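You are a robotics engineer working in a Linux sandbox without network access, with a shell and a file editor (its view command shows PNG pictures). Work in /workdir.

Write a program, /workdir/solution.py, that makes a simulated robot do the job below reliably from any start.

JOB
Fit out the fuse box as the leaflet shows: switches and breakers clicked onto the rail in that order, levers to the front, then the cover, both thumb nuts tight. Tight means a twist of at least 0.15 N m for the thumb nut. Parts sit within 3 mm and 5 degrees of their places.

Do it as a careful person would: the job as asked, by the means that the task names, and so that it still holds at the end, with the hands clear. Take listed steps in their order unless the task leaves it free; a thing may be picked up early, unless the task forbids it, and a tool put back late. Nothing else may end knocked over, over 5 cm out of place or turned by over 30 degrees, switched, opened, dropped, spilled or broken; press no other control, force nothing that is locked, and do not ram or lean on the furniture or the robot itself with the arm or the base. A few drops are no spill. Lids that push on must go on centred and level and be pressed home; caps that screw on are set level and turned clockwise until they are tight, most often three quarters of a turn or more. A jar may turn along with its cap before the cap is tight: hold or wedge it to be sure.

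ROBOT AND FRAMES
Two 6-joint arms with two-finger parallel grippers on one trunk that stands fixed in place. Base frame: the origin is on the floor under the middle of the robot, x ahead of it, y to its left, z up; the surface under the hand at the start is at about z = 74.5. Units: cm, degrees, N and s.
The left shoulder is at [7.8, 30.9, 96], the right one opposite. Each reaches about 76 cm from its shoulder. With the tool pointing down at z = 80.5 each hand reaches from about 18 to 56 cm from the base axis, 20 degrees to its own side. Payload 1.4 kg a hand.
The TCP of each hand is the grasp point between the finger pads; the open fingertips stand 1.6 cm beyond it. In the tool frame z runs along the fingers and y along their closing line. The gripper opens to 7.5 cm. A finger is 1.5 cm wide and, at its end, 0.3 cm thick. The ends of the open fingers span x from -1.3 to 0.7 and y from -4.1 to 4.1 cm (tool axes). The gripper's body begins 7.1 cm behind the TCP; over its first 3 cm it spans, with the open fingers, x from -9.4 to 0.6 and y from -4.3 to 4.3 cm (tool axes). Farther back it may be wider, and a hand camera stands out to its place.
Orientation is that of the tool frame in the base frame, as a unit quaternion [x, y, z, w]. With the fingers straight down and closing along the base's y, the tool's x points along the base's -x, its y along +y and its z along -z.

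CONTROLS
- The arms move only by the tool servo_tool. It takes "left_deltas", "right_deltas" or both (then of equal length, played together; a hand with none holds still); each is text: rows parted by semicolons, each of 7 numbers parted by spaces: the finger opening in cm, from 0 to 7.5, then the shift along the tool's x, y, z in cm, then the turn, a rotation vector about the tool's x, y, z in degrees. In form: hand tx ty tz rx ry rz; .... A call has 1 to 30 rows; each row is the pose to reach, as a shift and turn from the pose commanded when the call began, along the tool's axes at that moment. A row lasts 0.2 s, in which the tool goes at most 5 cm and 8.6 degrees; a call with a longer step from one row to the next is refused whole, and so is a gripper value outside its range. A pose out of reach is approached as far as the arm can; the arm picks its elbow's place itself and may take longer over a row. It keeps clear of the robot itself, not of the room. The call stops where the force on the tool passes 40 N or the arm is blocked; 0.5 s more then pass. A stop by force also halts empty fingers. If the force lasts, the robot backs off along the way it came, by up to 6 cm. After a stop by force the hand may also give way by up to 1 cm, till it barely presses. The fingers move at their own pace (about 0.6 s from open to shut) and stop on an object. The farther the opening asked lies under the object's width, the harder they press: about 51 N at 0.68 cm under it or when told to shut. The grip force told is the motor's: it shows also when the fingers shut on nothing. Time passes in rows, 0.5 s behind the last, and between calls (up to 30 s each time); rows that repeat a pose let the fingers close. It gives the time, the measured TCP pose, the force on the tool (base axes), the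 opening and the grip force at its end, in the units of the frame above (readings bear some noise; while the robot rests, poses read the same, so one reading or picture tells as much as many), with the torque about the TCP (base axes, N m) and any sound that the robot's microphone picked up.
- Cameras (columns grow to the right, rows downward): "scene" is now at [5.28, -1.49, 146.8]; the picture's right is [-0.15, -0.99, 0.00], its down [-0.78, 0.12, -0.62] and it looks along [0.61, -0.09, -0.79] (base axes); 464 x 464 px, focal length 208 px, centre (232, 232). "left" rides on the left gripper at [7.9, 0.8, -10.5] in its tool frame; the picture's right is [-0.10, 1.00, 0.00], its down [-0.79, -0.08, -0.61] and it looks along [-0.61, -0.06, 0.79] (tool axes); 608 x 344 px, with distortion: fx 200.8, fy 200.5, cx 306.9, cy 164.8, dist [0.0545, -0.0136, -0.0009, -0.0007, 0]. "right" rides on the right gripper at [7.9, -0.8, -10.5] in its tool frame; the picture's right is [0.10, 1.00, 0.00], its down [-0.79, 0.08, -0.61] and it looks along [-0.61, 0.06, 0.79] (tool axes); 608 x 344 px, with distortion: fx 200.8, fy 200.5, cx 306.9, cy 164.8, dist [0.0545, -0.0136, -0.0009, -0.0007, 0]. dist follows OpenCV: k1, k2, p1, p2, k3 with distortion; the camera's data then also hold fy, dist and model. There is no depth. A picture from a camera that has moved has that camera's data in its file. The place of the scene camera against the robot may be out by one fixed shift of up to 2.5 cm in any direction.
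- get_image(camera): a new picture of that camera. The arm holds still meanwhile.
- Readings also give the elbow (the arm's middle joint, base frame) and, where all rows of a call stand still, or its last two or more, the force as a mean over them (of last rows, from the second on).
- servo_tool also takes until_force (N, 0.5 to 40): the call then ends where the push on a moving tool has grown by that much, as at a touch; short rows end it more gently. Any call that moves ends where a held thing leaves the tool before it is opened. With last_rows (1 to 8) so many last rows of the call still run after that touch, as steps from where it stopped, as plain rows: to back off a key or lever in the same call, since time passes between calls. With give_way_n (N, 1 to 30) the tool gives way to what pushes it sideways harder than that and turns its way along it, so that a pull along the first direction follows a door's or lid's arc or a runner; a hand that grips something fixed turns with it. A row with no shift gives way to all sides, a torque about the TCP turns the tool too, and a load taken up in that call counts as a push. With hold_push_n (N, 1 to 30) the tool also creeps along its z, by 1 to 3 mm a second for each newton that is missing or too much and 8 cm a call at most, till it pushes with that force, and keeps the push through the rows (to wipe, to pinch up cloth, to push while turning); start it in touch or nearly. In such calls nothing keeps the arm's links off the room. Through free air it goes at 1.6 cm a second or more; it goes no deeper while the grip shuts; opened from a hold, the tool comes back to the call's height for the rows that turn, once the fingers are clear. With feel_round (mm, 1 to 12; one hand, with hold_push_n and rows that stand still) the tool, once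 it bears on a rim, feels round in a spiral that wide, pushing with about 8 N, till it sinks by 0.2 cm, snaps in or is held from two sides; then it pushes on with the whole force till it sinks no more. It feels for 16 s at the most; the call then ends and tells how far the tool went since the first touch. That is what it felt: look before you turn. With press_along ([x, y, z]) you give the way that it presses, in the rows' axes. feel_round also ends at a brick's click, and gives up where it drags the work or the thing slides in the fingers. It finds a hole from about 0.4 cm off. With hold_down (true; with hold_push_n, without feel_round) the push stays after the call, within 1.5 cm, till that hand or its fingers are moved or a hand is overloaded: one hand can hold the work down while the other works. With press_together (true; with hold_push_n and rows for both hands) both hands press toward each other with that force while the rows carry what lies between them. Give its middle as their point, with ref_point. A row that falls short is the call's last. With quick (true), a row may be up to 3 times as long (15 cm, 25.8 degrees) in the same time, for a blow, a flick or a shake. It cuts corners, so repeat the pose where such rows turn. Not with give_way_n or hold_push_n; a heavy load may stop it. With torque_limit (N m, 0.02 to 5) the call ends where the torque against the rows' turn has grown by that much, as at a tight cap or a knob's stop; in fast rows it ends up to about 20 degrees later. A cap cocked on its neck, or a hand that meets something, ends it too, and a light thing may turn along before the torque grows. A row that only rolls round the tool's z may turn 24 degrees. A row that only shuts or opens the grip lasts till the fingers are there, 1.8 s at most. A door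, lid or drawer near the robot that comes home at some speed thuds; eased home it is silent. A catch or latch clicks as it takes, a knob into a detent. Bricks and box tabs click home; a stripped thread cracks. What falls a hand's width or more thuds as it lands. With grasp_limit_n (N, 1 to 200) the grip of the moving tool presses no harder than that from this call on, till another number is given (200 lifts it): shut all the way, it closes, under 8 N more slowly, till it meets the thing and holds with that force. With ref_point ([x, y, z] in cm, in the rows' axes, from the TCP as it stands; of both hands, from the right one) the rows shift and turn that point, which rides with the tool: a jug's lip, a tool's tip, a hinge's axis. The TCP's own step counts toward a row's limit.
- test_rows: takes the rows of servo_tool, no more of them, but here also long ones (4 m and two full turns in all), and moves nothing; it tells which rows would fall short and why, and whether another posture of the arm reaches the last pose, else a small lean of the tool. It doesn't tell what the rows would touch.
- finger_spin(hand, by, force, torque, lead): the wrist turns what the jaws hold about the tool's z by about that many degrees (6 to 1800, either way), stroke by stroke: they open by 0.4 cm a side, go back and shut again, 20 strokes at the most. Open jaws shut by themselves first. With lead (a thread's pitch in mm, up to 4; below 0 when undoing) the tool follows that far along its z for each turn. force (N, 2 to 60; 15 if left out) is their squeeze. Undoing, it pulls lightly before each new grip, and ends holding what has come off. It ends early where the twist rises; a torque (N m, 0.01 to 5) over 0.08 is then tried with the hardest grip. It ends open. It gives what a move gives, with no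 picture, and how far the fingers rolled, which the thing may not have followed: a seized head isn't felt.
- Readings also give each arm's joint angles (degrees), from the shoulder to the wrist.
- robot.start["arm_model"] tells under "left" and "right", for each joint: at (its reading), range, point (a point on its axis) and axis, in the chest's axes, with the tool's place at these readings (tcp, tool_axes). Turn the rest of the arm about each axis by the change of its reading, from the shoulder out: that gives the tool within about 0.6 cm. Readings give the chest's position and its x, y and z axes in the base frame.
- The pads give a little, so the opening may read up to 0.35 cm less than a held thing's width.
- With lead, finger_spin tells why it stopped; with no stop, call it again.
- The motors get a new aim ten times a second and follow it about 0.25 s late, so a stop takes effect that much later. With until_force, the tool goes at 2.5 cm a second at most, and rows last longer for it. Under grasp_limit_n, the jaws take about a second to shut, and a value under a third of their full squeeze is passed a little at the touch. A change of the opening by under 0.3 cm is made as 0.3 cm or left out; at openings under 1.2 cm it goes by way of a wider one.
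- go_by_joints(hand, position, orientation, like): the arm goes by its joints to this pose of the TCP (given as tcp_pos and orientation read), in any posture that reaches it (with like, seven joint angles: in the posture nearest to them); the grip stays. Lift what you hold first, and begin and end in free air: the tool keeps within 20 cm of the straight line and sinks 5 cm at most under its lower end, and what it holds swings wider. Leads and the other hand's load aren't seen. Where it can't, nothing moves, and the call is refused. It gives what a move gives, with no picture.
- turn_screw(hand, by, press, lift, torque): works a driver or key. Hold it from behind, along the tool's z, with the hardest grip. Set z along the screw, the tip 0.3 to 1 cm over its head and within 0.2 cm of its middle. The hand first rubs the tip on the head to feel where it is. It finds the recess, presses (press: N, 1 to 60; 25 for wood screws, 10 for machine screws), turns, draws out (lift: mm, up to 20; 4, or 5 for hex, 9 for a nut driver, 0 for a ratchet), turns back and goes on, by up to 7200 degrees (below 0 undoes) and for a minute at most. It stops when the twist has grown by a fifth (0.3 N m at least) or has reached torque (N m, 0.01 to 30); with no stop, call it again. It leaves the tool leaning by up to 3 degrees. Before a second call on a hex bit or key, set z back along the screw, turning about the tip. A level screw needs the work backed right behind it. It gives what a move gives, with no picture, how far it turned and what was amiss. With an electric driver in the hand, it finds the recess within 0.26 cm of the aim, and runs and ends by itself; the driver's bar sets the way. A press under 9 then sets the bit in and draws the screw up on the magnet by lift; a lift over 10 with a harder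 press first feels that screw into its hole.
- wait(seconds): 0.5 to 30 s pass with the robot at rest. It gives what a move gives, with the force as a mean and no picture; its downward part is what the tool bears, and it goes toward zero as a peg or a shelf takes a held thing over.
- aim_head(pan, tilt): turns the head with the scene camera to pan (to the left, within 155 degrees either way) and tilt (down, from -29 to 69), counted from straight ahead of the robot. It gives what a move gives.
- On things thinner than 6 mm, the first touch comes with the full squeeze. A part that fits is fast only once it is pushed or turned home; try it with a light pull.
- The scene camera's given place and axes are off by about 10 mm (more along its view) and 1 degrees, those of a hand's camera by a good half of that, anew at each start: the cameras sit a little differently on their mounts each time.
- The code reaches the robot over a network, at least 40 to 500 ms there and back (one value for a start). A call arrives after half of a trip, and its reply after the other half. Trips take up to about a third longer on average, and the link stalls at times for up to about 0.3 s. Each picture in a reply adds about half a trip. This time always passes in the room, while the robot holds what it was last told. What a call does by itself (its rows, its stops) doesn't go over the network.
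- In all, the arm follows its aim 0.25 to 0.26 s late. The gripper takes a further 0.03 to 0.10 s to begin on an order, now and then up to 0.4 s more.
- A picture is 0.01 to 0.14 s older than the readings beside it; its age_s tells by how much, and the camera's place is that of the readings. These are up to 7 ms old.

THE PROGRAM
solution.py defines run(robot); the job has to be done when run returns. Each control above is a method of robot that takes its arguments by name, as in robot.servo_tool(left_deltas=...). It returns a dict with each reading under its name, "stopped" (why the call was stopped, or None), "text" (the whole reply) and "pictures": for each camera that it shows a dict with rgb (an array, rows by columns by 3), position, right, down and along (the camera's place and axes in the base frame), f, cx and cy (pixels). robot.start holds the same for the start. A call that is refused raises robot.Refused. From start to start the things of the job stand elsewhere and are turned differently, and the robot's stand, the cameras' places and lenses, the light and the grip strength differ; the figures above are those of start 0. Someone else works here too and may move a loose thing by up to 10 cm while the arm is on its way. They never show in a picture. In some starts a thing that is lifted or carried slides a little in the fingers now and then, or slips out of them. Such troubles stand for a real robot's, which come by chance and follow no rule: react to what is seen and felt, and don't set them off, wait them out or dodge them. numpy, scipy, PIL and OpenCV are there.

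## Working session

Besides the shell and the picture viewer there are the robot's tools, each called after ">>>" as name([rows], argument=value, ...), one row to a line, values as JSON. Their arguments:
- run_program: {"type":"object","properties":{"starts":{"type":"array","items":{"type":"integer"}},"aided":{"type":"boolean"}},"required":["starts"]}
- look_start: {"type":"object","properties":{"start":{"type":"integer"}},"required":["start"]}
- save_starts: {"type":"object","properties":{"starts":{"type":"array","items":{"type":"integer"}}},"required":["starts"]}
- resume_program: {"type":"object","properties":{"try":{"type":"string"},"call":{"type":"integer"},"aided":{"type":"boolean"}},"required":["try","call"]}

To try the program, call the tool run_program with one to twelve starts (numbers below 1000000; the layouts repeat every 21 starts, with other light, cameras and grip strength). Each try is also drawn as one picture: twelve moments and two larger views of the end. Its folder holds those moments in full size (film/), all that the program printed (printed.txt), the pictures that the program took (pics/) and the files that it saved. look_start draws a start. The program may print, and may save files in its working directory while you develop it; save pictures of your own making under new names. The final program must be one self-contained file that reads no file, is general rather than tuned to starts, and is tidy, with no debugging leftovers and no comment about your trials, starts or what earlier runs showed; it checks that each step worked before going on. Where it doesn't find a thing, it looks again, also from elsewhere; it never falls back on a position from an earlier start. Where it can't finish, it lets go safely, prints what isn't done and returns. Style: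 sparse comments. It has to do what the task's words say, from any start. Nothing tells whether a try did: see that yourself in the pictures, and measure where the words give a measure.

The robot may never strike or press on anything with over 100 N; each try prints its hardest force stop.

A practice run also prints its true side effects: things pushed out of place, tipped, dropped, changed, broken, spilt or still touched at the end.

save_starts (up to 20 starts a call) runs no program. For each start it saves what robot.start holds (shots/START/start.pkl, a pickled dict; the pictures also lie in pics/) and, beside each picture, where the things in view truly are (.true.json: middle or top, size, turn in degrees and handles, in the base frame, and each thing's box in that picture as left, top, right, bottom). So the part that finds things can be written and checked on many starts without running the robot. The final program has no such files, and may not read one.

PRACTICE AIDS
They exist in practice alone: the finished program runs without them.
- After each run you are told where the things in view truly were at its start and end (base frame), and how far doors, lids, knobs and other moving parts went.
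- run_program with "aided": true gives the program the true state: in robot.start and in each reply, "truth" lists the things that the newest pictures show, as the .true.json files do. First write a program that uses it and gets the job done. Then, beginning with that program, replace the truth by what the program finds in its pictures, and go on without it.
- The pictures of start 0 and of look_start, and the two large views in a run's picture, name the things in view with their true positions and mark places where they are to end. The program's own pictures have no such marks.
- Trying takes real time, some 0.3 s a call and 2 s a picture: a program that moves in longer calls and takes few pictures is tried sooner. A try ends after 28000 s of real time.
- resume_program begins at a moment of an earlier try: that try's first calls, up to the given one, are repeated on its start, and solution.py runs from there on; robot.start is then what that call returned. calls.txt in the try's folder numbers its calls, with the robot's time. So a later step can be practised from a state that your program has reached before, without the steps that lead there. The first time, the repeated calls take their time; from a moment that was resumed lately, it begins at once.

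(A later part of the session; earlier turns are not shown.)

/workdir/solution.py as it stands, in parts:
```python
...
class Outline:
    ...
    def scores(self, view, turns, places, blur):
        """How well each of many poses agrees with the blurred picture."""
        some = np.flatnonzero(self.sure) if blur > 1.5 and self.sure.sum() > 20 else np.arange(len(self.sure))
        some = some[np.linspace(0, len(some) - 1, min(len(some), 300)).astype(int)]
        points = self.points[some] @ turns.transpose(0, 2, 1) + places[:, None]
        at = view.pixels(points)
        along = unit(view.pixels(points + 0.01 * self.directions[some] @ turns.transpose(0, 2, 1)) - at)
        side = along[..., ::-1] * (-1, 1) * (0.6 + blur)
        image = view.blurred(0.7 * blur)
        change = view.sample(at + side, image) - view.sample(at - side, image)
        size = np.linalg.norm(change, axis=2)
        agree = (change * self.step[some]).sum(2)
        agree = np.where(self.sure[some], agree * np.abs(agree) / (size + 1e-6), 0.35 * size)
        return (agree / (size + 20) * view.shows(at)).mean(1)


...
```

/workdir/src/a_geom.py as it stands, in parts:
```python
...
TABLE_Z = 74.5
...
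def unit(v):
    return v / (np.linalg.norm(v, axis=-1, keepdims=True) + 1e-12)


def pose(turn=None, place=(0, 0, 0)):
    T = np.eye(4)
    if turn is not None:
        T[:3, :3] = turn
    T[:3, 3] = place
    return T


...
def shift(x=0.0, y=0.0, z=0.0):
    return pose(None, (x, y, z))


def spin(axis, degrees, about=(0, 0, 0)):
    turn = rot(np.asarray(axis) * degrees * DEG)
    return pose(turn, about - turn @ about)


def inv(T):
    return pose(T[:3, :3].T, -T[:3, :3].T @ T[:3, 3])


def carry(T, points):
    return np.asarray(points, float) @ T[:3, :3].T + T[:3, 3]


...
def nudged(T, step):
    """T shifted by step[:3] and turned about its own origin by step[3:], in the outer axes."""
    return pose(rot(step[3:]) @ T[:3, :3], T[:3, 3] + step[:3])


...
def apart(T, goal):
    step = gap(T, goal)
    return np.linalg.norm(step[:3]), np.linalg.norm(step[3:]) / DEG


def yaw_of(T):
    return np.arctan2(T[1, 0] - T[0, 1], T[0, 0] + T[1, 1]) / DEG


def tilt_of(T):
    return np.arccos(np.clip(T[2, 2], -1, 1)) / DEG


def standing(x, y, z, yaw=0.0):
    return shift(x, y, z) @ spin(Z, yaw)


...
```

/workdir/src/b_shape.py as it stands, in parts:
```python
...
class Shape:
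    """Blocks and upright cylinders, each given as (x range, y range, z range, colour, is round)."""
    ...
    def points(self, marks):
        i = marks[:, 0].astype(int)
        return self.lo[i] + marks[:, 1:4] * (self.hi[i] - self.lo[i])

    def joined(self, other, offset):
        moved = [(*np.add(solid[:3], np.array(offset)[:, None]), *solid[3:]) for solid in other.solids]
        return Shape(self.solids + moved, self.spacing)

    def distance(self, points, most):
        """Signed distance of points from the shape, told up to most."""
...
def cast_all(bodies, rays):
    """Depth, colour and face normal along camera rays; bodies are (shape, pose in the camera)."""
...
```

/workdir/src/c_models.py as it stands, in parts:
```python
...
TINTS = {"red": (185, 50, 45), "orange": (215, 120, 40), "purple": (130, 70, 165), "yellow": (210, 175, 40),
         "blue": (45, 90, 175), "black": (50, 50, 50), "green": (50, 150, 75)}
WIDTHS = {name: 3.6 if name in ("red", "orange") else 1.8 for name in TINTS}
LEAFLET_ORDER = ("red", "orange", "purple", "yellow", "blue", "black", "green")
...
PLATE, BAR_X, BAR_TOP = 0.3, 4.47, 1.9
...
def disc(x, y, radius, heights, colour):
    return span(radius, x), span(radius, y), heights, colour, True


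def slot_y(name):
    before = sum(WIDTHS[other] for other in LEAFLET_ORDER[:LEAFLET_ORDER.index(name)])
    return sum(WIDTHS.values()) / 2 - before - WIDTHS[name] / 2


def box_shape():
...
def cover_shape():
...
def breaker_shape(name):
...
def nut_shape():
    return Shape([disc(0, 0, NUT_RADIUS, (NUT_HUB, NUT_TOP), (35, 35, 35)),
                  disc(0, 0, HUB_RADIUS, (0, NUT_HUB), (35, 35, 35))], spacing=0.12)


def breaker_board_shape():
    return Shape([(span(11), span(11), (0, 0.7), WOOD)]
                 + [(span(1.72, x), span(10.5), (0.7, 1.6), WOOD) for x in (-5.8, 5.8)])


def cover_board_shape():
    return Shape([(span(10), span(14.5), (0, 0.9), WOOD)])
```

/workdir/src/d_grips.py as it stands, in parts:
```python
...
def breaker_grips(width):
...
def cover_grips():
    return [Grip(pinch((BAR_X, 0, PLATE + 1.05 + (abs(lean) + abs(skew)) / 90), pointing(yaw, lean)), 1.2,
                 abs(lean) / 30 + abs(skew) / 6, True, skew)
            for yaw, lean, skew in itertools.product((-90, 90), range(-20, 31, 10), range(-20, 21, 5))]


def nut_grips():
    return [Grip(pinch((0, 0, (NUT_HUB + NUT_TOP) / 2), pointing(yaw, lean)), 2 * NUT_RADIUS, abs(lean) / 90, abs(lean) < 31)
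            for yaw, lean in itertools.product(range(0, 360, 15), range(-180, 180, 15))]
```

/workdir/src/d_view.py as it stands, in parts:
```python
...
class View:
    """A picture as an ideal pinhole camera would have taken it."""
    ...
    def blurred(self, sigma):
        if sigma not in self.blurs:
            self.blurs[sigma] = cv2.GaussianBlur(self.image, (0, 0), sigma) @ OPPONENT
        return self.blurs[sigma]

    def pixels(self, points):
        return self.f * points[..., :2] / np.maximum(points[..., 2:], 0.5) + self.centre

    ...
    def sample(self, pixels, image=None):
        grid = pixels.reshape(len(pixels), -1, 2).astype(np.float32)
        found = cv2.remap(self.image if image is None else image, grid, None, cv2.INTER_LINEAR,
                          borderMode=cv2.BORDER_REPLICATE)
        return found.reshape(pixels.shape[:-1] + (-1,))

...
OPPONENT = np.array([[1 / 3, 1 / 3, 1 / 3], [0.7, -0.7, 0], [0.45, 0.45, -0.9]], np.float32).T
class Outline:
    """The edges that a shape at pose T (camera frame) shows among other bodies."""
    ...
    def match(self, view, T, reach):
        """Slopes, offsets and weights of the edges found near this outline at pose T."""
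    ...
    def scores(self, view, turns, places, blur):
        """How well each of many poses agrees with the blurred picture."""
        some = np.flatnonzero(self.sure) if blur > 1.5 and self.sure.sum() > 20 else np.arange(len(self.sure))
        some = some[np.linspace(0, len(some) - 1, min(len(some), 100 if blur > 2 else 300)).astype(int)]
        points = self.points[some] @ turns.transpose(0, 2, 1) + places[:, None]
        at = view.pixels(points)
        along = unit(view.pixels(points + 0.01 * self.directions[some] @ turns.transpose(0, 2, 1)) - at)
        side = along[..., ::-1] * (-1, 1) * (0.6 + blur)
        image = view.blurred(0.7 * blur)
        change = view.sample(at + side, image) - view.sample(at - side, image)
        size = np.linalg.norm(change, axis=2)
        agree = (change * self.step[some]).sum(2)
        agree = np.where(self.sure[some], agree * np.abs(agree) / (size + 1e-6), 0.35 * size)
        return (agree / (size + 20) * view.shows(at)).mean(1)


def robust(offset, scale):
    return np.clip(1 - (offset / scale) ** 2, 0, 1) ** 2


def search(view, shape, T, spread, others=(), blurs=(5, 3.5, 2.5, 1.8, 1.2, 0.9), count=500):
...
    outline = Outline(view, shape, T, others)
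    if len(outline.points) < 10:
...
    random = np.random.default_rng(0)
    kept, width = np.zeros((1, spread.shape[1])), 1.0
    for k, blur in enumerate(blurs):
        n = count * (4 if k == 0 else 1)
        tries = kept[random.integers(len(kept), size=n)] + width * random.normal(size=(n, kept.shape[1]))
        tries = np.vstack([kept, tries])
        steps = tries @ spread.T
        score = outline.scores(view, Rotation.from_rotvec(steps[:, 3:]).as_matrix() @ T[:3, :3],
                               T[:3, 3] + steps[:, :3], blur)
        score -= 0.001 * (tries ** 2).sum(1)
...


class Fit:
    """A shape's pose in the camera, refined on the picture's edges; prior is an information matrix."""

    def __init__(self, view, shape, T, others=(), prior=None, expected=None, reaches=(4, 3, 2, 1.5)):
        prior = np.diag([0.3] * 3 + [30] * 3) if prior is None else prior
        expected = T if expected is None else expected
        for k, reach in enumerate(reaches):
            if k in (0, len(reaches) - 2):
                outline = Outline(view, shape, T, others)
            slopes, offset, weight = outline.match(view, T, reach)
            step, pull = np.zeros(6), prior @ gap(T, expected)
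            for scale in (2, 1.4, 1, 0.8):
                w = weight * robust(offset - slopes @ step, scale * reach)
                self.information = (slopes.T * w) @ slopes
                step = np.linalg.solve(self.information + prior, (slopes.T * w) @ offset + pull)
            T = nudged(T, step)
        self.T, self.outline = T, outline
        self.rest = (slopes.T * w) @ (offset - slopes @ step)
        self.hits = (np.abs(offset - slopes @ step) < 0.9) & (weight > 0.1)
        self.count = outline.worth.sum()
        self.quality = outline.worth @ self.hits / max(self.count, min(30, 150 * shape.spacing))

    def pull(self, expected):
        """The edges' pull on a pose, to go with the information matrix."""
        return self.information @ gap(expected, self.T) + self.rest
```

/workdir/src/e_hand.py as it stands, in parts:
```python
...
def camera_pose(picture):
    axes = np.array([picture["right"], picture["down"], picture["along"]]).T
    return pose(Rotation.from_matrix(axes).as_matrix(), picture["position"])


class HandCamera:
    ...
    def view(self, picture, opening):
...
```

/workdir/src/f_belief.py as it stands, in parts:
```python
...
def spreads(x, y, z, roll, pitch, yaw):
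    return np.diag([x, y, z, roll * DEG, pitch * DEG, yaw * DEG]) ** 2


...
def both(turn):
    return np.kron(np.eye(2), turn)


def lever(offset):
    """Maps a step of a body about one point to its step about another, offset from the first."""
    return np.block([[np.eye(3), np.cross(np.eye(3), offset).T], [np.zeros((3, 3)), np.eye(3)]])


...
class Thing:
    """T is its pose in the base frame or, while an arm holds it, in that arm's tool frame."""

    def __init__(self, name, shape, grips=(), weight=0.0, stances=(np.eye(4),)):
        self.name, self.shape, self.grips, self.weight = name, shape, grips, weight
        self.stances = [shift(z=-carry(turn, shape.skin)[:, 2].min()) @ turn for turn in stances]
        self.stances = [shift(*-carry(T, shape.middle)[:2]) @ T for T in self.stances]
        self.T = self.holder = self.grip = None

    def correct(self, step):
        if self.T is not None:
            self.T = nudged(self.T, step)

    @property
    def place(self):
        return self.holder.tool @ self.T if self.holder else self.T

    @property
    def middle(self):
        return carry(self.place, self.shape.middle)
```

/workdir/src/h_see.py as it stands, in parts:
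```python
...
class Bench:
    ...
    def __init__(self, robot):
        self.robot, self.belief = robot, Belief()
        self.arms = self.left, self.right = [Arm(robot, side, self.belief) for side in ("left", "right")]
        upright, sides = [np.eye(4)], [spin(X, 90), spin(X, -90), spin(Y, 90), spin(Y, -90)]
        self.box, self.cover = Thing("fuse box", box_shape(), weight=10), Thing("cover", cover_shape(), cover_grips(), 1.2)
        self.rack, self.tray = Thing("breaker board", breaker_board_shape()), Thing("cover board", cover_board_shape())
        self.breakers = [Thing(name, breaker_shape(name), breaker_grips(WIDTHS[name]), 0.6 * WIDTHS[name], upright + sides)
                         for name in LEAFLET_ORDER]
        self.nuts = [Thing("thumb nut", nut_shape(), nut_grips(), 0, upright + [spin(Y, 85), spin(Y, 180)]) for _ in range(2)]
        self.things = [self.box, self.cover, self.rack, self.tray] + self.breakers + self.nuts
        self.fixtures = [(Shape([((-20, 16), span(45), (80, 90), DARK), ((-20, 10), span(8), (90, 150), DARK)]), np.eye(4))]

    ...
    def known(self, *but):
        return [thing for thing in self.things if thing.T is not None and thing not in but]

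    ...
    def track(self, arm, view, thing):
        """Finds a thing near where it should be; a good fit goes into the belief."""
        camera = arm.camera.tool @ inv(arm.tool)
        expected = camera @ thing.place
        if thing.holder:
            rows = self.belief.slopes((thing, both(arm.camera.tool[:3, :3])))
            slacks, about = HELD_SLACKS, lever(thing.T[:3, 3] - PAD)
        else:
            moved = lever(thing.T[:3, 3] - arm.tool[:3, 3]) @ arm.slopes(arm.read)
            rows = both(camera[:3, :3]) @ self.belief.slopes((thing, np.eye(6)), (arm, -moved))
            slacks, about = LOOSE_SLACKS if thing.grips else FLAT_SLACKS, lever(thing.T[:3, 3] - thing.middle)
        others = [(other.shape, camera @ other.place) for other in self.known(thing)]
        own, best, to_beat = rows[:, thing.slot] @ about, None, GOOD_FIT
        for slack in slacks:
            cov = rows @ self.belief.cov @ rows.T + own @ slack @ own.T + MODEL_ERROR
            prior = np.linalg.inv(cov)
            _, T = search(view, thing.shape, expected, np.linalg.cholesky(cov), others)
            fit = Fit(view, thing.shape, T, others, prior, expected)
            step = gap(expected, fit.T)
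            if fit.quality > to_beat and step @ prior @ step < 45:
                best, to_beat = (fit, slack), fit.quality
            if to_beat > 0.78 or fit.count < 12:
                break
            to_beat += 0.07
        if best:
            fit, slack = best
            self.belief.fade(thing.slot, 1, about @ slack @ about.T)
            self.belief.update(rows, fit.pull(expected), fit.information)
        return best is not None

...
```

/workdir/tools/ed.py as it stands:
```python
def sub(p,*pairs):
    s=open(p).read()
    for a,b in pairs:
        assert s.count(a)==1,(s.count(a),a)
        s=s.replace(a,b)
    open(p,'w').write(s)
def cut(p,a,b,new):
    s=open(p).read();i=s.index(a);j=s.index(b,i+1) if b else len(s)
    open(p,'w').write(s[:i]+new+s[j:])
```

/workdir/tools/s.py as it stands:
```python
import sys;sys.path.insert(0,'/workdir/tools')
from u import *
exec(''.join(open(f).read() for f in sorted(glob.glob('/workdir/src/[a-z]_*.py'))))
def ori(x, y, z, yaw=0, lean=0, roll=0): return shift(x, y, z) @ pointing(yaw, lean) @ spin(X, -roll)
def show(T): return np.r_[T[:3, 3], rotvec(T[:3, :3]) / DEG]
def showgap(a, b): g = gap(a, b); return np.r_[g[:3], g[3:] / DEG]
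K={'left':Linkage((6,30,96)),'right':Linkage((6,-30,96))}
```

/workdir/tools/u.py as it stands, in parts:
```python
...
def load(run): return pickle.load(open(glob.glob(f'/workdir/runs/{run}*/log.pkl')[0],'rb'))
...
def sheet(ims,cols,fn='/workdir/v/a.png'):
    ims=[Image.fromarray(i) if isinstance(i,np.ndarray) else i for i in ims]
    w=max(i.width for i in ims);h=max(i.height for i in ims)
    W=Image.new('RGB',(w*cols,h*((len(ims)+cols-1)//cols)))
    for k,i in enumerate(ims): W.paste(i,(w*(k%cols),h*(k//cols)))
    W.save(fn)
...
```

View /workdir/v/a.png

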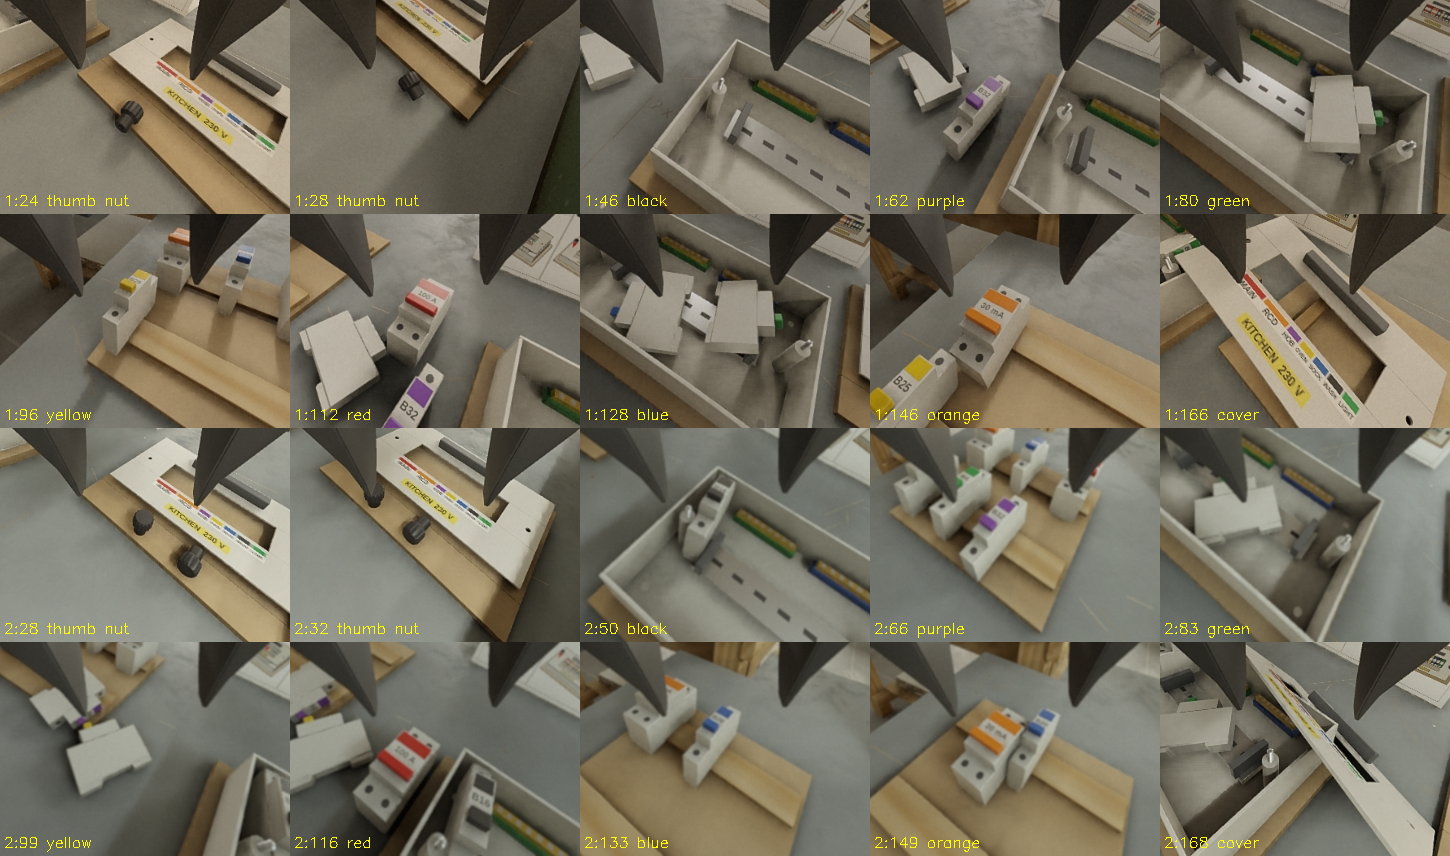

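```bash
cd /workdir && ls src && cat > /tmp/p.py <<'E'
import sys;sys.path.insert(0,'tools')
from ed import *
cut('src/d_view.py','def search(','class Fit','''def search(view, shape, T, spread, others=(), blurs=(5, 3.5, 2.5, 1.8, 1.2, 0.9), count=500):
    """Score and pose of the best match near T; spread maps unit noise to steps in camera axes."""
    outline = Outline(view, shape, T, others)
    if len(outline.points) < 10:
        return -1, T
    random = np.random.default_rng(0)
    kept, width = np.zeros((1, spread.shape[1])), 1.0
    for k, blur in enumerate(blurs):
        n = count * (4 if k == 0 else 1)
        tries = kept[random.integers(len(kept), size=n)] + width * random.normal(size=(n, kept.shape[1]))
        tries = np.vstack([kept, tries])
        steps = tries @ spread.T
        score = outline.scores(view, Rotation.from_rotvec(steps[:, 3:]).as_matrix() @ T[:3, :3],
                               T[:3, 3] + steps[:, :3], blur)
        score -= 0.001 * (tries ** 2).sum(1)
        kept, width = tries[np.argsort(-score)[:4 + count // 30]], width * (0.4 if k == 0 else 0.62)
    return score.max(), nudged(T, spread @ kept[0])


''')
sub('src/h_see.py',("T = search(view","_, T = search(view"))
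sub('src/d_view.py',("min(len(some), 300)","min(len(some), 100 if blur > 2 else 300)"))
E
python3 /tmp/p.py; cat > /tmp/sc.py <<'E'
exec(open('tools/s.py').read())
import time
def truthpose(tr,name):
    for t in tr:
        if t['name']==name: return standing(t['centre'][0], t['centre'][1], t['foot_top_z'][0], t['yaw'] + 90)
shapes={'fuse box':(box_shape(),0),'fuse box cover':(cover_shape().joined(cover_board_shape(),(-2,0,-2.1)),2.1),'breaker board':(breaker_board_shape(),0)}
for r in sorted(glob.glob('runs/00[6-9]*')+glob.glob('runs/01*')):
    d=pickle.load(open(f'{r}/log.pkl','rb'))
    for e in d['log']:
        if 'scene' in e['r'].get('pictures',{}): break
    else: continue
    p=e['r']['pictures']['scene'];v=View(p);C=inv(camera_pose(p));out=[];t0=time.time();taken=[]
    for name,(sh,h) in shapes.items():
        S=both(C[:3,:3])@np.sqrt(spreads(3,3,.5,0,0,6));res=[]
        for x,y in itertools.product(range(36,64,8),range(-64,60,8)):
            if any(abs(y-q)<20 for q in taken): continue
            res.append(search(v,sh,C@standing(x,y,TABLE_Z+h),S,blurs=(2.5,2.1,1.2),count=80))
        res.sort(key=lambda a:-a[0]);W=inv(C)@res[0][1];taken.append(W[1,3])
        sec=[s for s,T in res if apart(T,res[0][1])[0]>8][0];T=truthpose(e['r']['truth']+d['start']['truth'],name)
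        out.append(f"{res[0][0]:.2f}/{sec:.2f} {showgap(T,W)[[0,1,5]].round(1) if T is not None else show(W)[[0,1,5]].round(1)}")
    print(r[5:],*out,'%.0fs'%(time.time()-t0))
E
python3 /tmp/sc.py
```

```text
a_geom.py
b_shape.py
c_models.py
d_grips.py
d_view.py
e_hand.py
f_belief.py
g_arm.py
h_see.py
i_move.py
j_plan.py
k_handle.py
m_job.py
010_start0 0.24/0.16 [1.2 0.4 0.6] 0.20/0.13 [ 1.6 -0.3  0.1] 0.22/0.12 [-0.2  0.2  0.4] 2s
010_start12 0.23/0.13 [ 0.8 -0.6  1.5] 0.31/0.15 [ 1.3 -1.   0.6] 0.26/0.13 [ 1.7  0.3 -1. ] 2s
010_start7 0.24/0.14 [-3.3  0.5 -0.3] 0.26/0.13 [-3.5 -0.2 -1.4] 0.26/0.12 [-3.5  0.2 -1. ] 2s
011_start0 0.24/0.16 [1.2 0.4 0.6] 0.20/0.13 [ 1.9 -0.4  1.7] 0.22/0.12 [-0.2  0.2  0.4] 2s
011_start1 0.24/0.12 [-1.9  2.1  0.5] 0.29/0.13 [-1.6  2.  -1.3] 0.22/0.11 [-2.4  2.9 -0.3] 2s
011_start11 0.23/0.13 [ 55.4 -11.7  -0.4] 0.26/0.14 [1.6 0.8 1.1] 0.23/0.11 [ 0.7  0.1 -1.2] 2s
011_start18 0.25/0.12 [-0.   0.8  2.6] 0.28/0.14 [0.7 0.2 0.5] 0.23/0.12 [-0.5  0.9  0.2] 2s
011_start2 0.25/0.14 [4.6 3.2 0.6] 0.26/0.13 [4.8 2.5 0.6] 0.24/0.12 [3.7 4.2 0. ] 2s
011_start8 0.22/0.11 [49.2 -5.3  1. ] 0.27/0.13 [ 0.7 -3.7  0.7] 0.22/0.12 [ 0.2 -1.5  1.1] 2s
```

```bash
cd /workdir && cat > src/i_search.py <<'E'


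# ---------------------------------------------------------------- finding things

LEANINGS = [spin(axis, degrees) for axis in (X, Y) for degrees in (-60, -30, 30, 60)]


def likeness(view, tint):
    """How much each pixel has of one of the tints, where it has no more of another."""
    colours = view.blurred(1.0)
    light, hue, maps = colours[..., 0], colours[..., 1:], {}
    for name, colour in TINTS.items():
        a, b = unit((colour @ OPPONENT)[1:])
        maps[name] = (hue @ (a, b) - 2.5 * np.abs(hue @ (-b, a))) / (light + 30)
    maps["black"] = 1 - (light + 1.5 * np.linalg.norm(hue, axis=2)) / 130
    return np.where(maps[tint] >= np.max(list(maps.values()), axis=0), maps[tint].clip(0), 0).astype(np.float32)


def patches(view, like, size, tint, others):
    """Rays to patches of a tint, the plainest first, leaving out those on the other bodies."""
    peak = (cv2.GaussianBlur(like, (0, 0), 0.35 * size) - cv2.GaussianBlur(like, (0, 0), size)) * view.free
    v, u = np.nonzero((peak == cv2.dilate(peak, np.ones((2 * int(size) + 1,) * 2))) & (peak > 0.015))
    for pixel in np.c_[u, v][np.argsort(-peak[v, u])][:80]:
        around = view.rays(pixel + np.array(list(itertools.product((-3, 0, 3), repeat=2))))
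        if np.abs(cast_all(others, around)[1] - TINTS[tint]).max(1).min() > 40:
            yield around[4]


class Finder(Mover):
    def hunches(self, view, camera, thing, point, others):
        """Batches of rough poses in the camera, each with its spread; the likelier batches come first."""
        turn, eye = camera[:3, :3], inv(camera)[:3, 3]
        if not thing.tint:
            spread = both(turn) @ np.sqrt(spreads(2, 2, 0.7, 2, 2, 6))
            yield [(camera @ shift(point[0] + x, point[1] + y, TABLE_Z), spread)
                   for x, y in itertools.product(range(-12, 13, 4), repeat=2)]
            return
        size = thing.patch * view.f / np.linalg.norm(point - eye)
        rays = [unit(ray @ turn) for ray in patches(view, likeness(view, thing.tint), size, thing.tint, others)]
        rays = [ray for ray in rays if ray[2] < -0.2 and np.linalg.norm(eye + ray * (point - eye)[2] / ray[2] - point) < 20]
        for stances in (thing.stances[:1], thing.stances[1:], [shift(z=3) @ T for T in LEANINGS]):
            batch = []
            for ray, stance, yaw in itertools.product(rays[:6], stances, range(0, 360, 30)):
                height = TABLE_Z + 1 + carry(stance, thing.mark)[2]
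                T = camera @ standing(*eye + ray * (height - eye[2]) / ray[2], yaw) @ pose(stance[:3, :3]) @ shift(*-thing.mark)
                spread = np.c_[np.sqrt(spreads(0.25, 0.25, 0.25, 6, 6, 10)), np.r_[1.5 * ray, 0, 0, 0]]
                batch.append((T, lever(-T[:3, :3] @ thing.mark) @ both(turn) @ spread))
            yield batch

    def guess(self, view, camera, thing, point):
        """The likeliest pose of a thing somewhere round a point, or None."""
        others = [(other.shape, camera @ other.place) for other in self.known(thing)]
        like, fits = thing.tint and likeness(view, thing.tint), []
        for batch in self.hunches(view, camera, thing, point, others):
            rough = [(*search(view, thing.shape, T, spread, (), (4, 2.5), 40), spread) for T, spread in batch]
            for _, T, spread in sorted(rough, key=lambda found: -found[0])[:12]:
                _, T = search(view, thing.shape, T, 0.6 * spread, others, (3.5, 2.5, 1.8, 1.2, 0.9), 150)
                fit = Fit(view, thing.shape, T, others)
                middle = carry(fit.T, [thing.shape.middle])
                if thing.tint and (view.sample(view.pixels(carry(fit.T, [thing.mark])), like) < 0.05
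                                   or any(shape.distance(carry(inv(at), middle), 1) < 0.3 for shape, at in others)):
                    continue
                fits.append(fit)
            fits = sorted((fit for fit in fits if fit.quality > 0.5), key=lambda fit: fit.count * (0.45 - fit.quality))
            if fits and fits[0].quality > 0.8 and thing not in self.nuts:
                break
        self.last = fits
        return inv(camera) @ fits[0].T if fits else None
E
cat > /tmp/p.py <<'E'
import sys;sys.path.insert(0,'tools')
from ed import *
sub('src/f_belief.py',('''    """T is its pose in the base frame or, while an arm holds it, in that arm's tool frame."""

    def __init__(self, name, shape, grips=(), weight=0.0, stances=(np.eye(4),)):
        self.name, self.shape, self.grips, self.weight = name, shape, grips, weight
        self.stances = [shift(z=-carry(turn, shape.skin)[:, 2].min()) @ turn for turn in stances]
''','''    """T is its pose in the base frame or, while an arm holds it, in that arm's tool frame.

    It is told by a patch of a tint, about patch wide, at the point mark. Besides standing it may lie in some turns.
    """

    def __init__(self, name, shape, grips=(), weight=0.0, tint=None, mark=(0, 0, 0), patch=0.8, turns=()):
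        self.name, self.shape, self.grips, self.weight = name, shape, grips, weight
        self.tint, self.mark, self.patch = tint, np.array(mark, float), patch
        self.stances = [shift(z=-carry(turn, shape.skin)[:, 2].min()) @ turn for turn in (np.eye(4), *turns)]
'''))
cut('src/h_see.py','        upright, sides','        self.things =','''        self.box = Thing("fuse box", box_shape(), weight=10)
        self.rack, self.tray = Thing("breaker board", breaker_board_shape()), Thing("cover board", cover_board_shape())
        self.cover = Thing("cover", cover_shape(), cover_grips(), 1.2, "red", (-3.19, slot_y("red"), PLATE), 1.5)
        self.breakers = [Thing(name, breaker_shape(name), breaker_grips(WIDTHS[name]), 0.6 * WIDTHS[name], name,
                               (-1.1, 0, 6.9), turns=[spin(axis, 90) for axis in (X, -X, Y, -Y)]) for name in LEAFLET_ORDER]
        self.nuts = [Thing("thumb nut", nut_shape(), nut_grips(), 0, "black", (0, 0, 1.8), 2.4, [spin(Y, 85), spin(Y, 180)])
                     for _ in range(2)]
''')
E
python3 /tmp/p.py; cat > tools/tg.py <<'E'
exec(open('/workdir/tools/s.py').read())
import time
class Rb: pass
def mk(d):
    r=Rb();r.start=d['start'];return Finder(r)
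def tname(t): return t['name'] if t['name'] in('thumb nut','fuse box','cover board','breaker board') else 'cover' if t['name']=='fuse box cover' else t['name'].split()[0]
def report(b,t,W,truth):
    fs=' '.join('%.2f/%d'%(f.quality,f.count) for f in b.last[:1]+[f for f in b.last if np.linalg.norm((f.T-b.last[0].T)[:3,:3]@t.mark)>1][:1])
    if W is None: return 'NONE'
    m=carry(W,t.shape.middle);c=[x for x in truth if tname(x)==t.name]
    if not c: return f'{fs} at {m.round(1)} tilt {tilt_of(W):.0f} yaw {yaw_of(W):.0f}'
    c=min(c,key=lambda x:np.linalg.norm(m-x['centre']))
    return f"{fs} err {(m-c['centre']).round(1)} tilt {tilt_of(W):.0f}/{c['tilt']} yaw {yaw_of(W):.0f}/{c['yaw']+90:.0f}"
if __name__=='__main__':
  for r in sys.argv[1].split(','):
    d=pickle.load(open(f'/workdir/runs/{r}/log.pkl','rb'));b=mk(d)
    for i,e in enumerate(d['log']):
        if 'want' not in e or (sys.argv[2:] and str(i+1) not in sys.argv[2:]): continue
        side,p=next(iter(e['r']['pictures'].items()));arm=getattr(b,side);arm.camera.tool=e['mount'];v=arm.camera.view(p,e['width'])
        for t in b.things: t.T=None
        for n,T in e['world']:
            if n!='thumb nut': [t for t in b.things if t.name==n][0].T=T
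        t=[t for t in b.things if t.name==e['want']][0];t0=time.time()
        W=b.guess(v,e['mount']@inv(e['tool']),t,e['near'])
        print(r[-2:],i+1,t.name,report(b,t,W,e['r']['truth']),'%.0fs'%(time.time()-t0),flush=True)
E
export OMP_NUM_THREADS=1 OPENBLAS_NUM_THREADS=1; python3 tools/tg.py 011_start1 > /tmp/1.txt & python3 tools/tg.py 011_start2 > /tmp/2.txt; wait; cat /tmp/1.txt /tmp/2.txt
```

```text
t1 22 thumb nut 0.92/93 0.85/53 err [ 0.2 -0.8 -0.8] tilt 80/75 yaw 80/269 4s
t1 24 thumb nut 0.77/77 0.67/75 err [-2.1 -1.4  3.8] tilt 3/90 yaw 73/-81 4s
t1 26 thumb nut 0.69/75 0.62/84 err [-1.4  0.7  3. ] tilt 37/75 yaw 103/269 4s
t1 28 thumb nut 0.79/75 0.57/93 err [-0.9 -0.5  0.9] tilt 19/75 yaw 22/269 4s
t1 44 black 0.56/58 0.56/55 err [  1.9 -23.3   3.2] tilt 15/90 yaw 42/65 4s
t1 46 black NONE 4s
t1 60 purple 0.91/95 0.55/93 err [-0.  -0.2  0.1] tilt 0/0 yaw -6/-6 0s
t1 62 purple 0.87/94 0.57/101 err [ 0.  -0.1  0. ] tilt 0/0 yaw -6/-6 0s
t1 78 green 0.79/45 0.50/68 err [ 0.8 -2.  -1.5] tilt 37/67 yaw 35/-1 1s
t1 80 green 0.62/44 0.53/48 err [ 0.3 -0.6 -0.7] tilt 64/67 yaw 30/-1 2s
t1 94 yellow 0.84/91 0.65/110 err [-0.1  0.2  0.1] tilt 8/7 yaw -2/-2 1s
t1 96 yellow 0.92/100 0.65/98 err [-0.   0.2  0.1] tilt 7/7 yaw -2/-2 1s
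t1 110 red 0.91/132 err [-0.  -0.  -0.1] tilt 0/0 yaw -1/-1 1s
t1 112 red 0.88/139 0.68/138 err [ 0.   0.  -0.1] tilt 0/0 yaw -1/-1 1s
t1 126 blue NONE 1s
t1 128 blue 0.99/43 err [ 0.  -0.1  0. ] tilt 92/93 yaw 15/269 1s
t1 144 orange 0.75/138 0.55/123 err [-0.1  0.2  0. ] tilt 7/7 yaw -3/-3 5s
t1 146 orange 0.81/167 0.59/167 err [-0.2  0.2 -0.1] tilt 6/7 yaw -3/-3 1s
t1 164 cover 0.94/317 err [ 0.  -0.1 -0. ] tilt 14/14 yaw -4/-4 1s
t1 166 cover 0.93/299 err [ 0.  -0.1  0.1] tilt 14/14 yaw -3/-4 1s
t2 26 thumb nut 0.77/78 0.67/76 err [-1.3  0.6  1. ] tilt 46/90 yaw 87/90 4s
t2 28 thumb nut 0.63/87 0.61/16 err [-2.2  0.5  3.9] tilt 70/90 yaw -97/90 4s
t2 30 thumb nut 0.69/101 0.60/93 err [-1.3  0.8  3. ] tilt 97/90 yaw 165/90 4s
t2 32 thumb nut 0.70/90 0.74/35 err [-1.2 -0.7  3.3] tilt 71/90 yaw 1/90 4s
t2 48 black 0.70/36 0.53/65 err [  4.5 -10.   -2.4] tilt 73/7 yaw -88/5 4s
t2 50 black 0.64/73 err [0.  0.3 0.7] tilt 3/7 yaw 7/5 4s
t2 64 purple 0.87/138 0.72/135 err [-0.   0.1 -0. ] tilt 8/7 yaw -8/-7 1s
t2 66 purple 0.84/122 0.68/117 err [-0.   0.1 -0.1] tilt 8/7 yaw -8/-7 1s
t2 81 green 0.83/39 err [-0.1 -0.   0.1] tilt 86/84 yaw -51/266 1s
t2 83 green NONE 0s
t2 97 yellow 0.94/52 err [-0.1  0.1  0.2] tilt 83/83 yaw -31/-31 2s
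t2 99 yellow 0.87/52 0.54/92 err [-0.1  0.   0. ] tilt 80/83 yaw -33/-31 2s
t2 114 red 0.85/142 err [-0.   0.1  0. ] tilt 0/0 yaw -4/-4 1s
t2 116 red 0.79/147 0.50/128 err [-0.  0.  0.] tilt 1/0 yaw -4/-4 4s
t2 131 blue 0.81/124 0.70/123 err [ 0.1 -0.  -0.3] tilt 1/0 yaw -4/-4 0s
t2 133 blue 0.85/106 0.54/88 err [ 0.1  0.1 -0.3] tilt 0/0 yaw -4/-4 0s
t2 147 orange 0.68/181 0.51/147 err [ 0.1  0.  -0.2] tilt 8/7 yaw -7/-7 5s
t2 149 orange 0.66/176 err [ 0.   0.1 -0.1] tilt 7/7 yaw -7/-7 5s
t2 166 cover NONE 0s
t2 168 cover NONE 0s
```

```bash
cd /workdir && cat > /tmp/b.py <<'E'
__name__='x'
exec(open('tools/tg.py').read())
ims=[];raw=[]
for r in ('011_start1','011_start2'):
    d=pickle.load(open(f'runs/{r}/log.pkl','rb'));b=mk(d)
    for i,e in enumerate(d['log']):
        if e.get('want')=='thumb nut':
            side,p=next(iter(e['r']['pictures'].items()));arm=getattr(b,side);arm.camera.tool=e['mount'];v=arm.camera.view(p,e['width']);C=e['mount']@inv(e['tool'])
            c=min([x for x in e['r']['truth'] if x['name']=='thumb nut'],key=lambda x:np.linalg.norm(e['near']-x['centre']));print(c)
            u=v.pixels(carry(C,c['centre'])).astype(int)
            ims.append(cv2.resize((255*np.clip(v.image[u[1]-24:u[1]+24,u[0]-24:u[0]+24]/200,0,1)**.7).astype(np.uint8)[::-1,::-1],None,fx=6,fy=6,interpolation=cv2.INTER_CUBIC))
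sheet(ims,4)
E
python3 /tmp/b.py
```

```text
{'name': 'thumb nut', 'centre': [37.6, -30.5, 76.6], 'size': [2.4, 2.4, 2.9], 'yaw': -171.0, 'tilt': 90, 'foot_top_z': [75.4, 77.8]}
{'name': 'thumb nut', 'centre': [37.6, -30.5, 76.6], 'size': [2.4, 2.4, 2.9], 'yaw': -171.0, 'tilt': 90, 'foot_top_z': [75.4, 77.8]}
{'name': 'thumb nut', 'centre': [35.0, -42.9, 75.6], 'size': [2.4, 2.4, 2.9], 'yaw': 179.0, 'tilt': 75, 'foot_top_z': [73.6, 77.6]}
{'name': 'thumb nut', 'centre': [35.0, -42.9, 75.6], 'size': [2.4, 2.4, 2.9], 'yaw': 179.0, 'tilt': 75, 'foot_top_z': [73.6, 77.6]}
{'name': 'thumb nut', 'centre': [43.0, -41.5, 76.8], 'size': [2.4, 2.4, 2.9], 'yaw': -90.0, 'tilt': 0, 'foot_top_z': [75.4, 78.3]}
{'name': 'thumb nut', 'centre': [43.0, -41.5, 76.8], 'size': [2.4, 2.4, 2.9], 'yaw': -90.0, 'tilt': 0, 'foot_top_z': [75.4, 78.3]}
{'name': 'thumb nut', 'centre': [43.6, -48.2, 76.6], 'size': [2.4, 2.4, 2.9], 'yaw': 0.0, 'tilt': 90, 'foot_top_z': [75.4, 77.8]}
{'name': 'thumb nut', 'centre': [43.6, -48.2, 76.6], 'size': [2.4, 2.4, 2.9], 'yaw': 0.0, 'tilt': 90, 'foot_top_z': [75.4, 77.8]}
```

View /workdir/v/a.png

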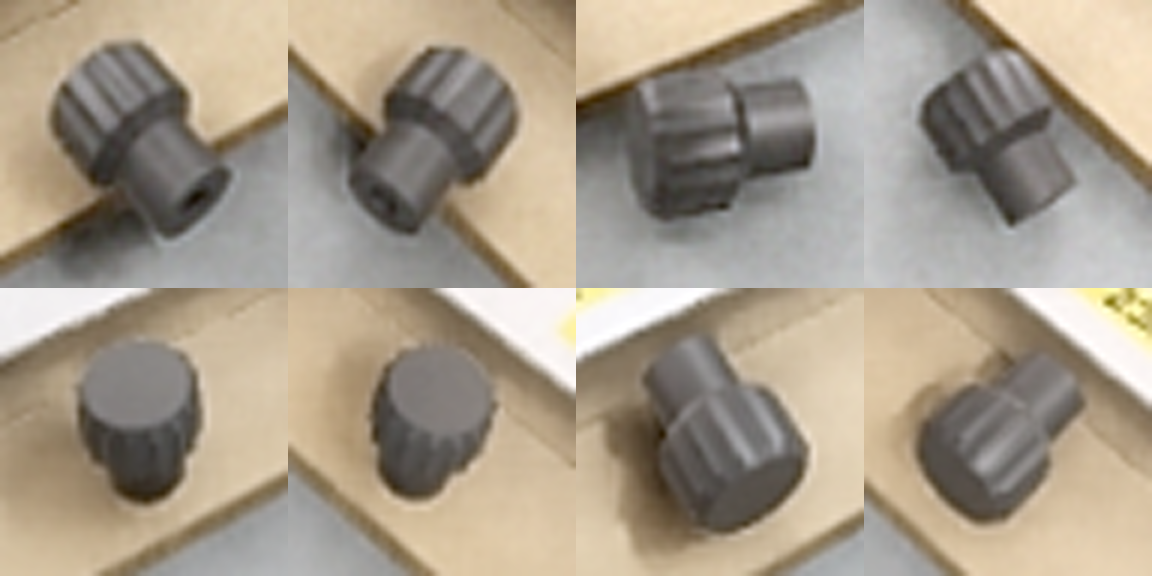

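```bash
cd /workdir && cat > /tmp/b.py <<'E'
__name__='x'
exec(open('tools/tg.py').read())
NUT_TOP,NUT_HUB=2.9,1.4
cases=[];ims=[]
for r in ('011_start1','011_start2'):
    d=pickle.load(open(f'runs/{r}/log.pkl','rb'));b=mk(d)
    for i,e in enumerate(d['log']):
        if e.get('want')=='thumb nut':
            side,p=next(iter(e['r']['pictures'].items()));arm=getattr(b,side);arm.camera.tool=e['mount'];v=arm.camera.view(p,e['width']);C=e['mount']@inv(e['tool'])
            c=min([x for x in e['r']['truth'] if x['name']=='thumb nut'],key=lambda x:np.linalg.norm(e['near']-x['centre']))
            sh=nut_shape();fits=[]
            for yaw in range(0,360,20):
                T=C@standing(*c['centre'],yaw)@spin(Y,c['tilt'])@shift(z=-1.45)
                _,T=search(v,sh,T,lever(-T[:3,2]*1.45)@np.sqrt(spreads(.2,.2,.1,6,6,6)),(),(2,1.2,.9),100)
                fits.append(Fit(v,sh,T,prior=np.diag([1,1,30,10,10,10]),reaches=(2,2,1.5,1.5)))
            f=max(fits,key=lambda f:f.quality);cases.append((v,f.T));print('%.2f'%f.quality,(carry(inv(C)@f.T,sh.middle)-c['centre']),tilt_of(inv(C)@f.T).round())
for r in ('010_start7','011_start18'):
    d=pickle.load(open(f'runs/{r}/log.pkl','rb'));b=mk(d)
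    for i,e in enumerate(d['log']):
        for n,T,pts,hits,sure in e.get('fits',[]):
            if n=='thumb nut' and T[2,3]<17 and hits.mean()>.6:
                side,p=next(iter(e['r']['pictures'].items()));arm=getattr(b,side);arm.camera.tool=e['mount'];cases.append((arm.camera.view(p,e['width']),T))
print(len(cases))
def solve(cases):
  global NUT_TOP,NUT_HUB,HUB_RADIUS
  P=np.array([2.9,1.4,.78]);cases=list(cases)
  for it in range(5):
    A=np.eye(3)*5;g=np.zeros(3);qs=[]
    for k,(v,T) in enumerate(cases):
        NUT_TOP,NUT_HUB,HUB_RADIUS=P;sh=nut_shape();f=Fit(v,sh,T,reaches=(3,2,1.5,1.5));cases[k]=(v,f.T);qs.append(f.quality)
        S,o,w=f.outline.match(v,f.T,2);w=w*robust(o,2)*f.outline.sure;J=[]
        for j in range(3):
            NUT_TOP,NUT_HUB,HUB_RADIUS=P+.001*np.eye(3)[j];dp=(nut_shape().points(f.outline.marks)-f.outline.points)/.001
            J.append((S[:,:3]*(dp@f.T[:3,:3].T)).sum(1))
        J=np.array(J).T;J=J-S@np.linalg.solve((S.T*w)@S+np.eye(6)*.1,(S.T*w)@J);A+=(J.T*w)@J;g+=(J.T*w)@o
    P=P+np.linalg.solve(A,g)
  print(P,np.round(qs,2))
solve(cases[:8]);solve(cases[8:])
E
python3 /tmp/b.py
```

```text
0.88 [ 0.05 -0.15 -0.37] 90.0
0.84 [ 0.03 -0.04 -0.34] 93.0
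0.76 [-0.11 -0.06  0.26] 78.0
0.82 [-0.16 -0.21  0.32] 72.0
0.79 [ 0.01 -0.07  0.21] 27.0
0.77 [0.04 0.03 0.08] 23.0
0.67 [-0.02 -0.03  0.28] 80.0
0.73 [ 0.04 -0.13  0.25] 77.0
36
[2.76 1.55 0.78] [0.92 0.93 0.68 0.8  0.67 0.77 0.8  0.79]
[3.27 2.19 0.86] [0.97 0.97 0.7  0.72 0.72 0.73 0.99 1.   1.   1.   0.94 1.   1.   1.   1.   1.   1.   0.99 1.   0.73 0.83 0.74 0.74 0.74 1.   1.   0.99 0.99]/tmp/b.py:21: RuntimeWarning: Mean of empty slice.
  if n=='thumb nut' and T[2,3]<17 and hits.mean()>.6:
numpy/_core/_methods.py:144: RuntimeWarning: invalid value encountered in scalar divide
  ret = ret.dtype.type(ret / rcount)
```

```bash
cd /workdir && cat >> /tmp/b.py <<'E'
def draw(v,T,sh,half=24,sc=6):
    u=v.pixels(carry(T,sh.middle)).astype(int);o=Outline(v,sh,T)
    im=cv2.resize((255*np.clip(v.image[u[1]-half:u[1]+half,u[0]-half:u[0]+half]/200,0,1)**.7).astype(np.uint8),None,fx=sc,fy=sc,interpolation=cv2.INTER_CUBIC)
    for (x,y),s in zip((v.pixels(carry(T,o.points))-u+half+.5)*sc-.5,o.sure): cv2.circle(im,(int(x),int(y)),1,(0,255,0) if s else (255,0,255),-1)
    return np.ascontiguousarray(im[::-1,::-1])
NUT_TOP,NUT_HUB,HUB_RADIUS=2.9,1.4,.78
sheet([draw(v,T,nut_shape()) for v,T in cases[:8]]+[draw(v,T,nut_shape(),36,4) for v,T in cases[8::7]],4)
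E
sed -i 's/^solve(cases\[:8\]).*//' /tmp/b.py; python3 /tmp/b.py >/dev/null 2>&1
```

```text
(no output)
```

View /workdir/v/a.png

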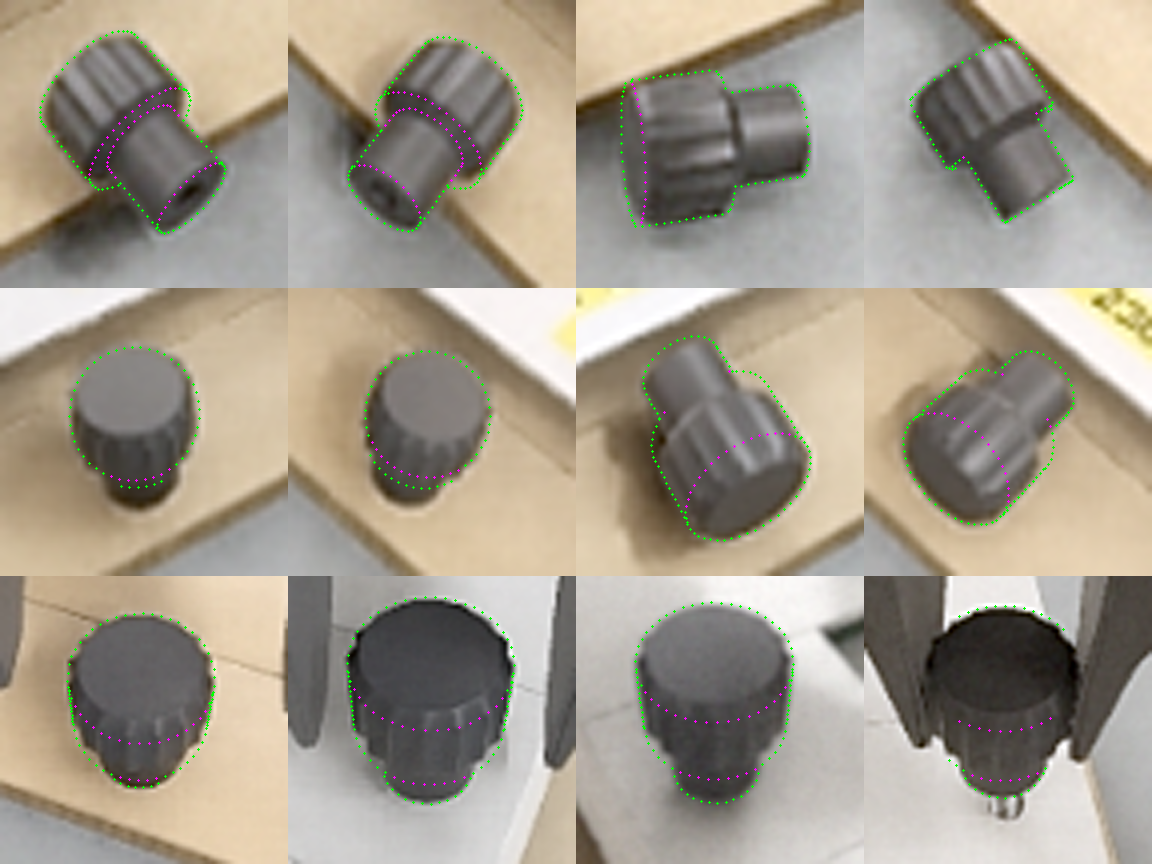

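```bash
cd /workdir && python3 - <<'E'
s=open('/tmp/b.py').read()
i=s.index('def solve');j=s.index('def draw')
s=s[:i]+'''def solve(cases):
  global P
  P=P0.copy();cases=list(cases);n=len(P)
  for it in range(5):
    A=np.eye(n)*100;g=(P0-P)*100;qs=[];Q=P.copy()
    for k,(v,T) in enumerate(cases):
        P=Q;sh=nut_shape();f=Fit(v,sh,T,reaches=(3,2,1.5,1.5));cases[k]=(v,f.T);qs.append(f.quality)
        S,o,w=f.outline.match(v,f.T,2);w=w*robust(o,2)*f.outline.sure;J=[]
        for j in range(n):
            P=Q+.001*np.eye(n)[j];dp=(nut_shape().points(f.outline.marks)-f.outline.points)/.001
            J.append((S[:,:3]*(dp@f.T[:3,:3].T)).sum(1))
        J=np.array(J).T;J=J-S@np.linalg.solve((S.T*w)@S+np.eye(6)*.1,(S.T*w)@J);A+=(J.T*w)@J;g+=(J.T*w)@o
    P=Q+np.linalg.solve(A,g)
  print(P,np.round(qs,2));return cases
solve(cases[:8]);cases=solve(cases)
'''+s[j:]
s=s.replace("NUT_TOP,NUT_HUB=2.9,1.4","""P0=P=np.array([2.9,1.3,1.07,2.7,1.5,.78])
def nut_shape(): return Shape([disc(0,0,P[2],(P[1],P[0]),(35,)*3),disc(0,0,1.18,(P[4],P[3]),(35,)*3),disc(0,0,P[5],(0,P[1]),(35,)*3)],.12)""")
open('/tmp/b.py','w').write(s)
E
python3 /tmp/b.py 2>/dev/null
```

```text
0.93 [ 0.08 -0.15 -0.35] 87.0
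0.94 [ 0.07 -0.05 -0.3 ] 88.0
0.72 [-0.09 -0.06  0.23] 77.0
0.77 [-0.17 -0.22  0.4 ] 72.0
0.88 [ 0.06 -0.08 -0.2 ] 1.0
0.89 [ 0.08  0.05 -0.29] 1.0
0.74 [ 0.02 -0.13 -0.12] 92.0
0.83 [ 0.06 -0.05 -0.1 ] 91.0
36
[2.77 1.49 1.14 2.71 1.61 0.77] [0.95 0.95 0.77 0.78 0.88 0.88 0.77 0.81]
[2.79 1.67 1.17 2.73 1.71 0.8 ] [0.92 0.93 0.78 0.72 0.93 0.89 0.8  0.82 0.99 1.   1.   1.   1.   1.   1.   1.   1.   1.   0.95 0.95 1.   1.   1.   1.   1.   1.   0.98 1.   1.   1.   1.   1.   1.   1.   1.   1.  ]
```

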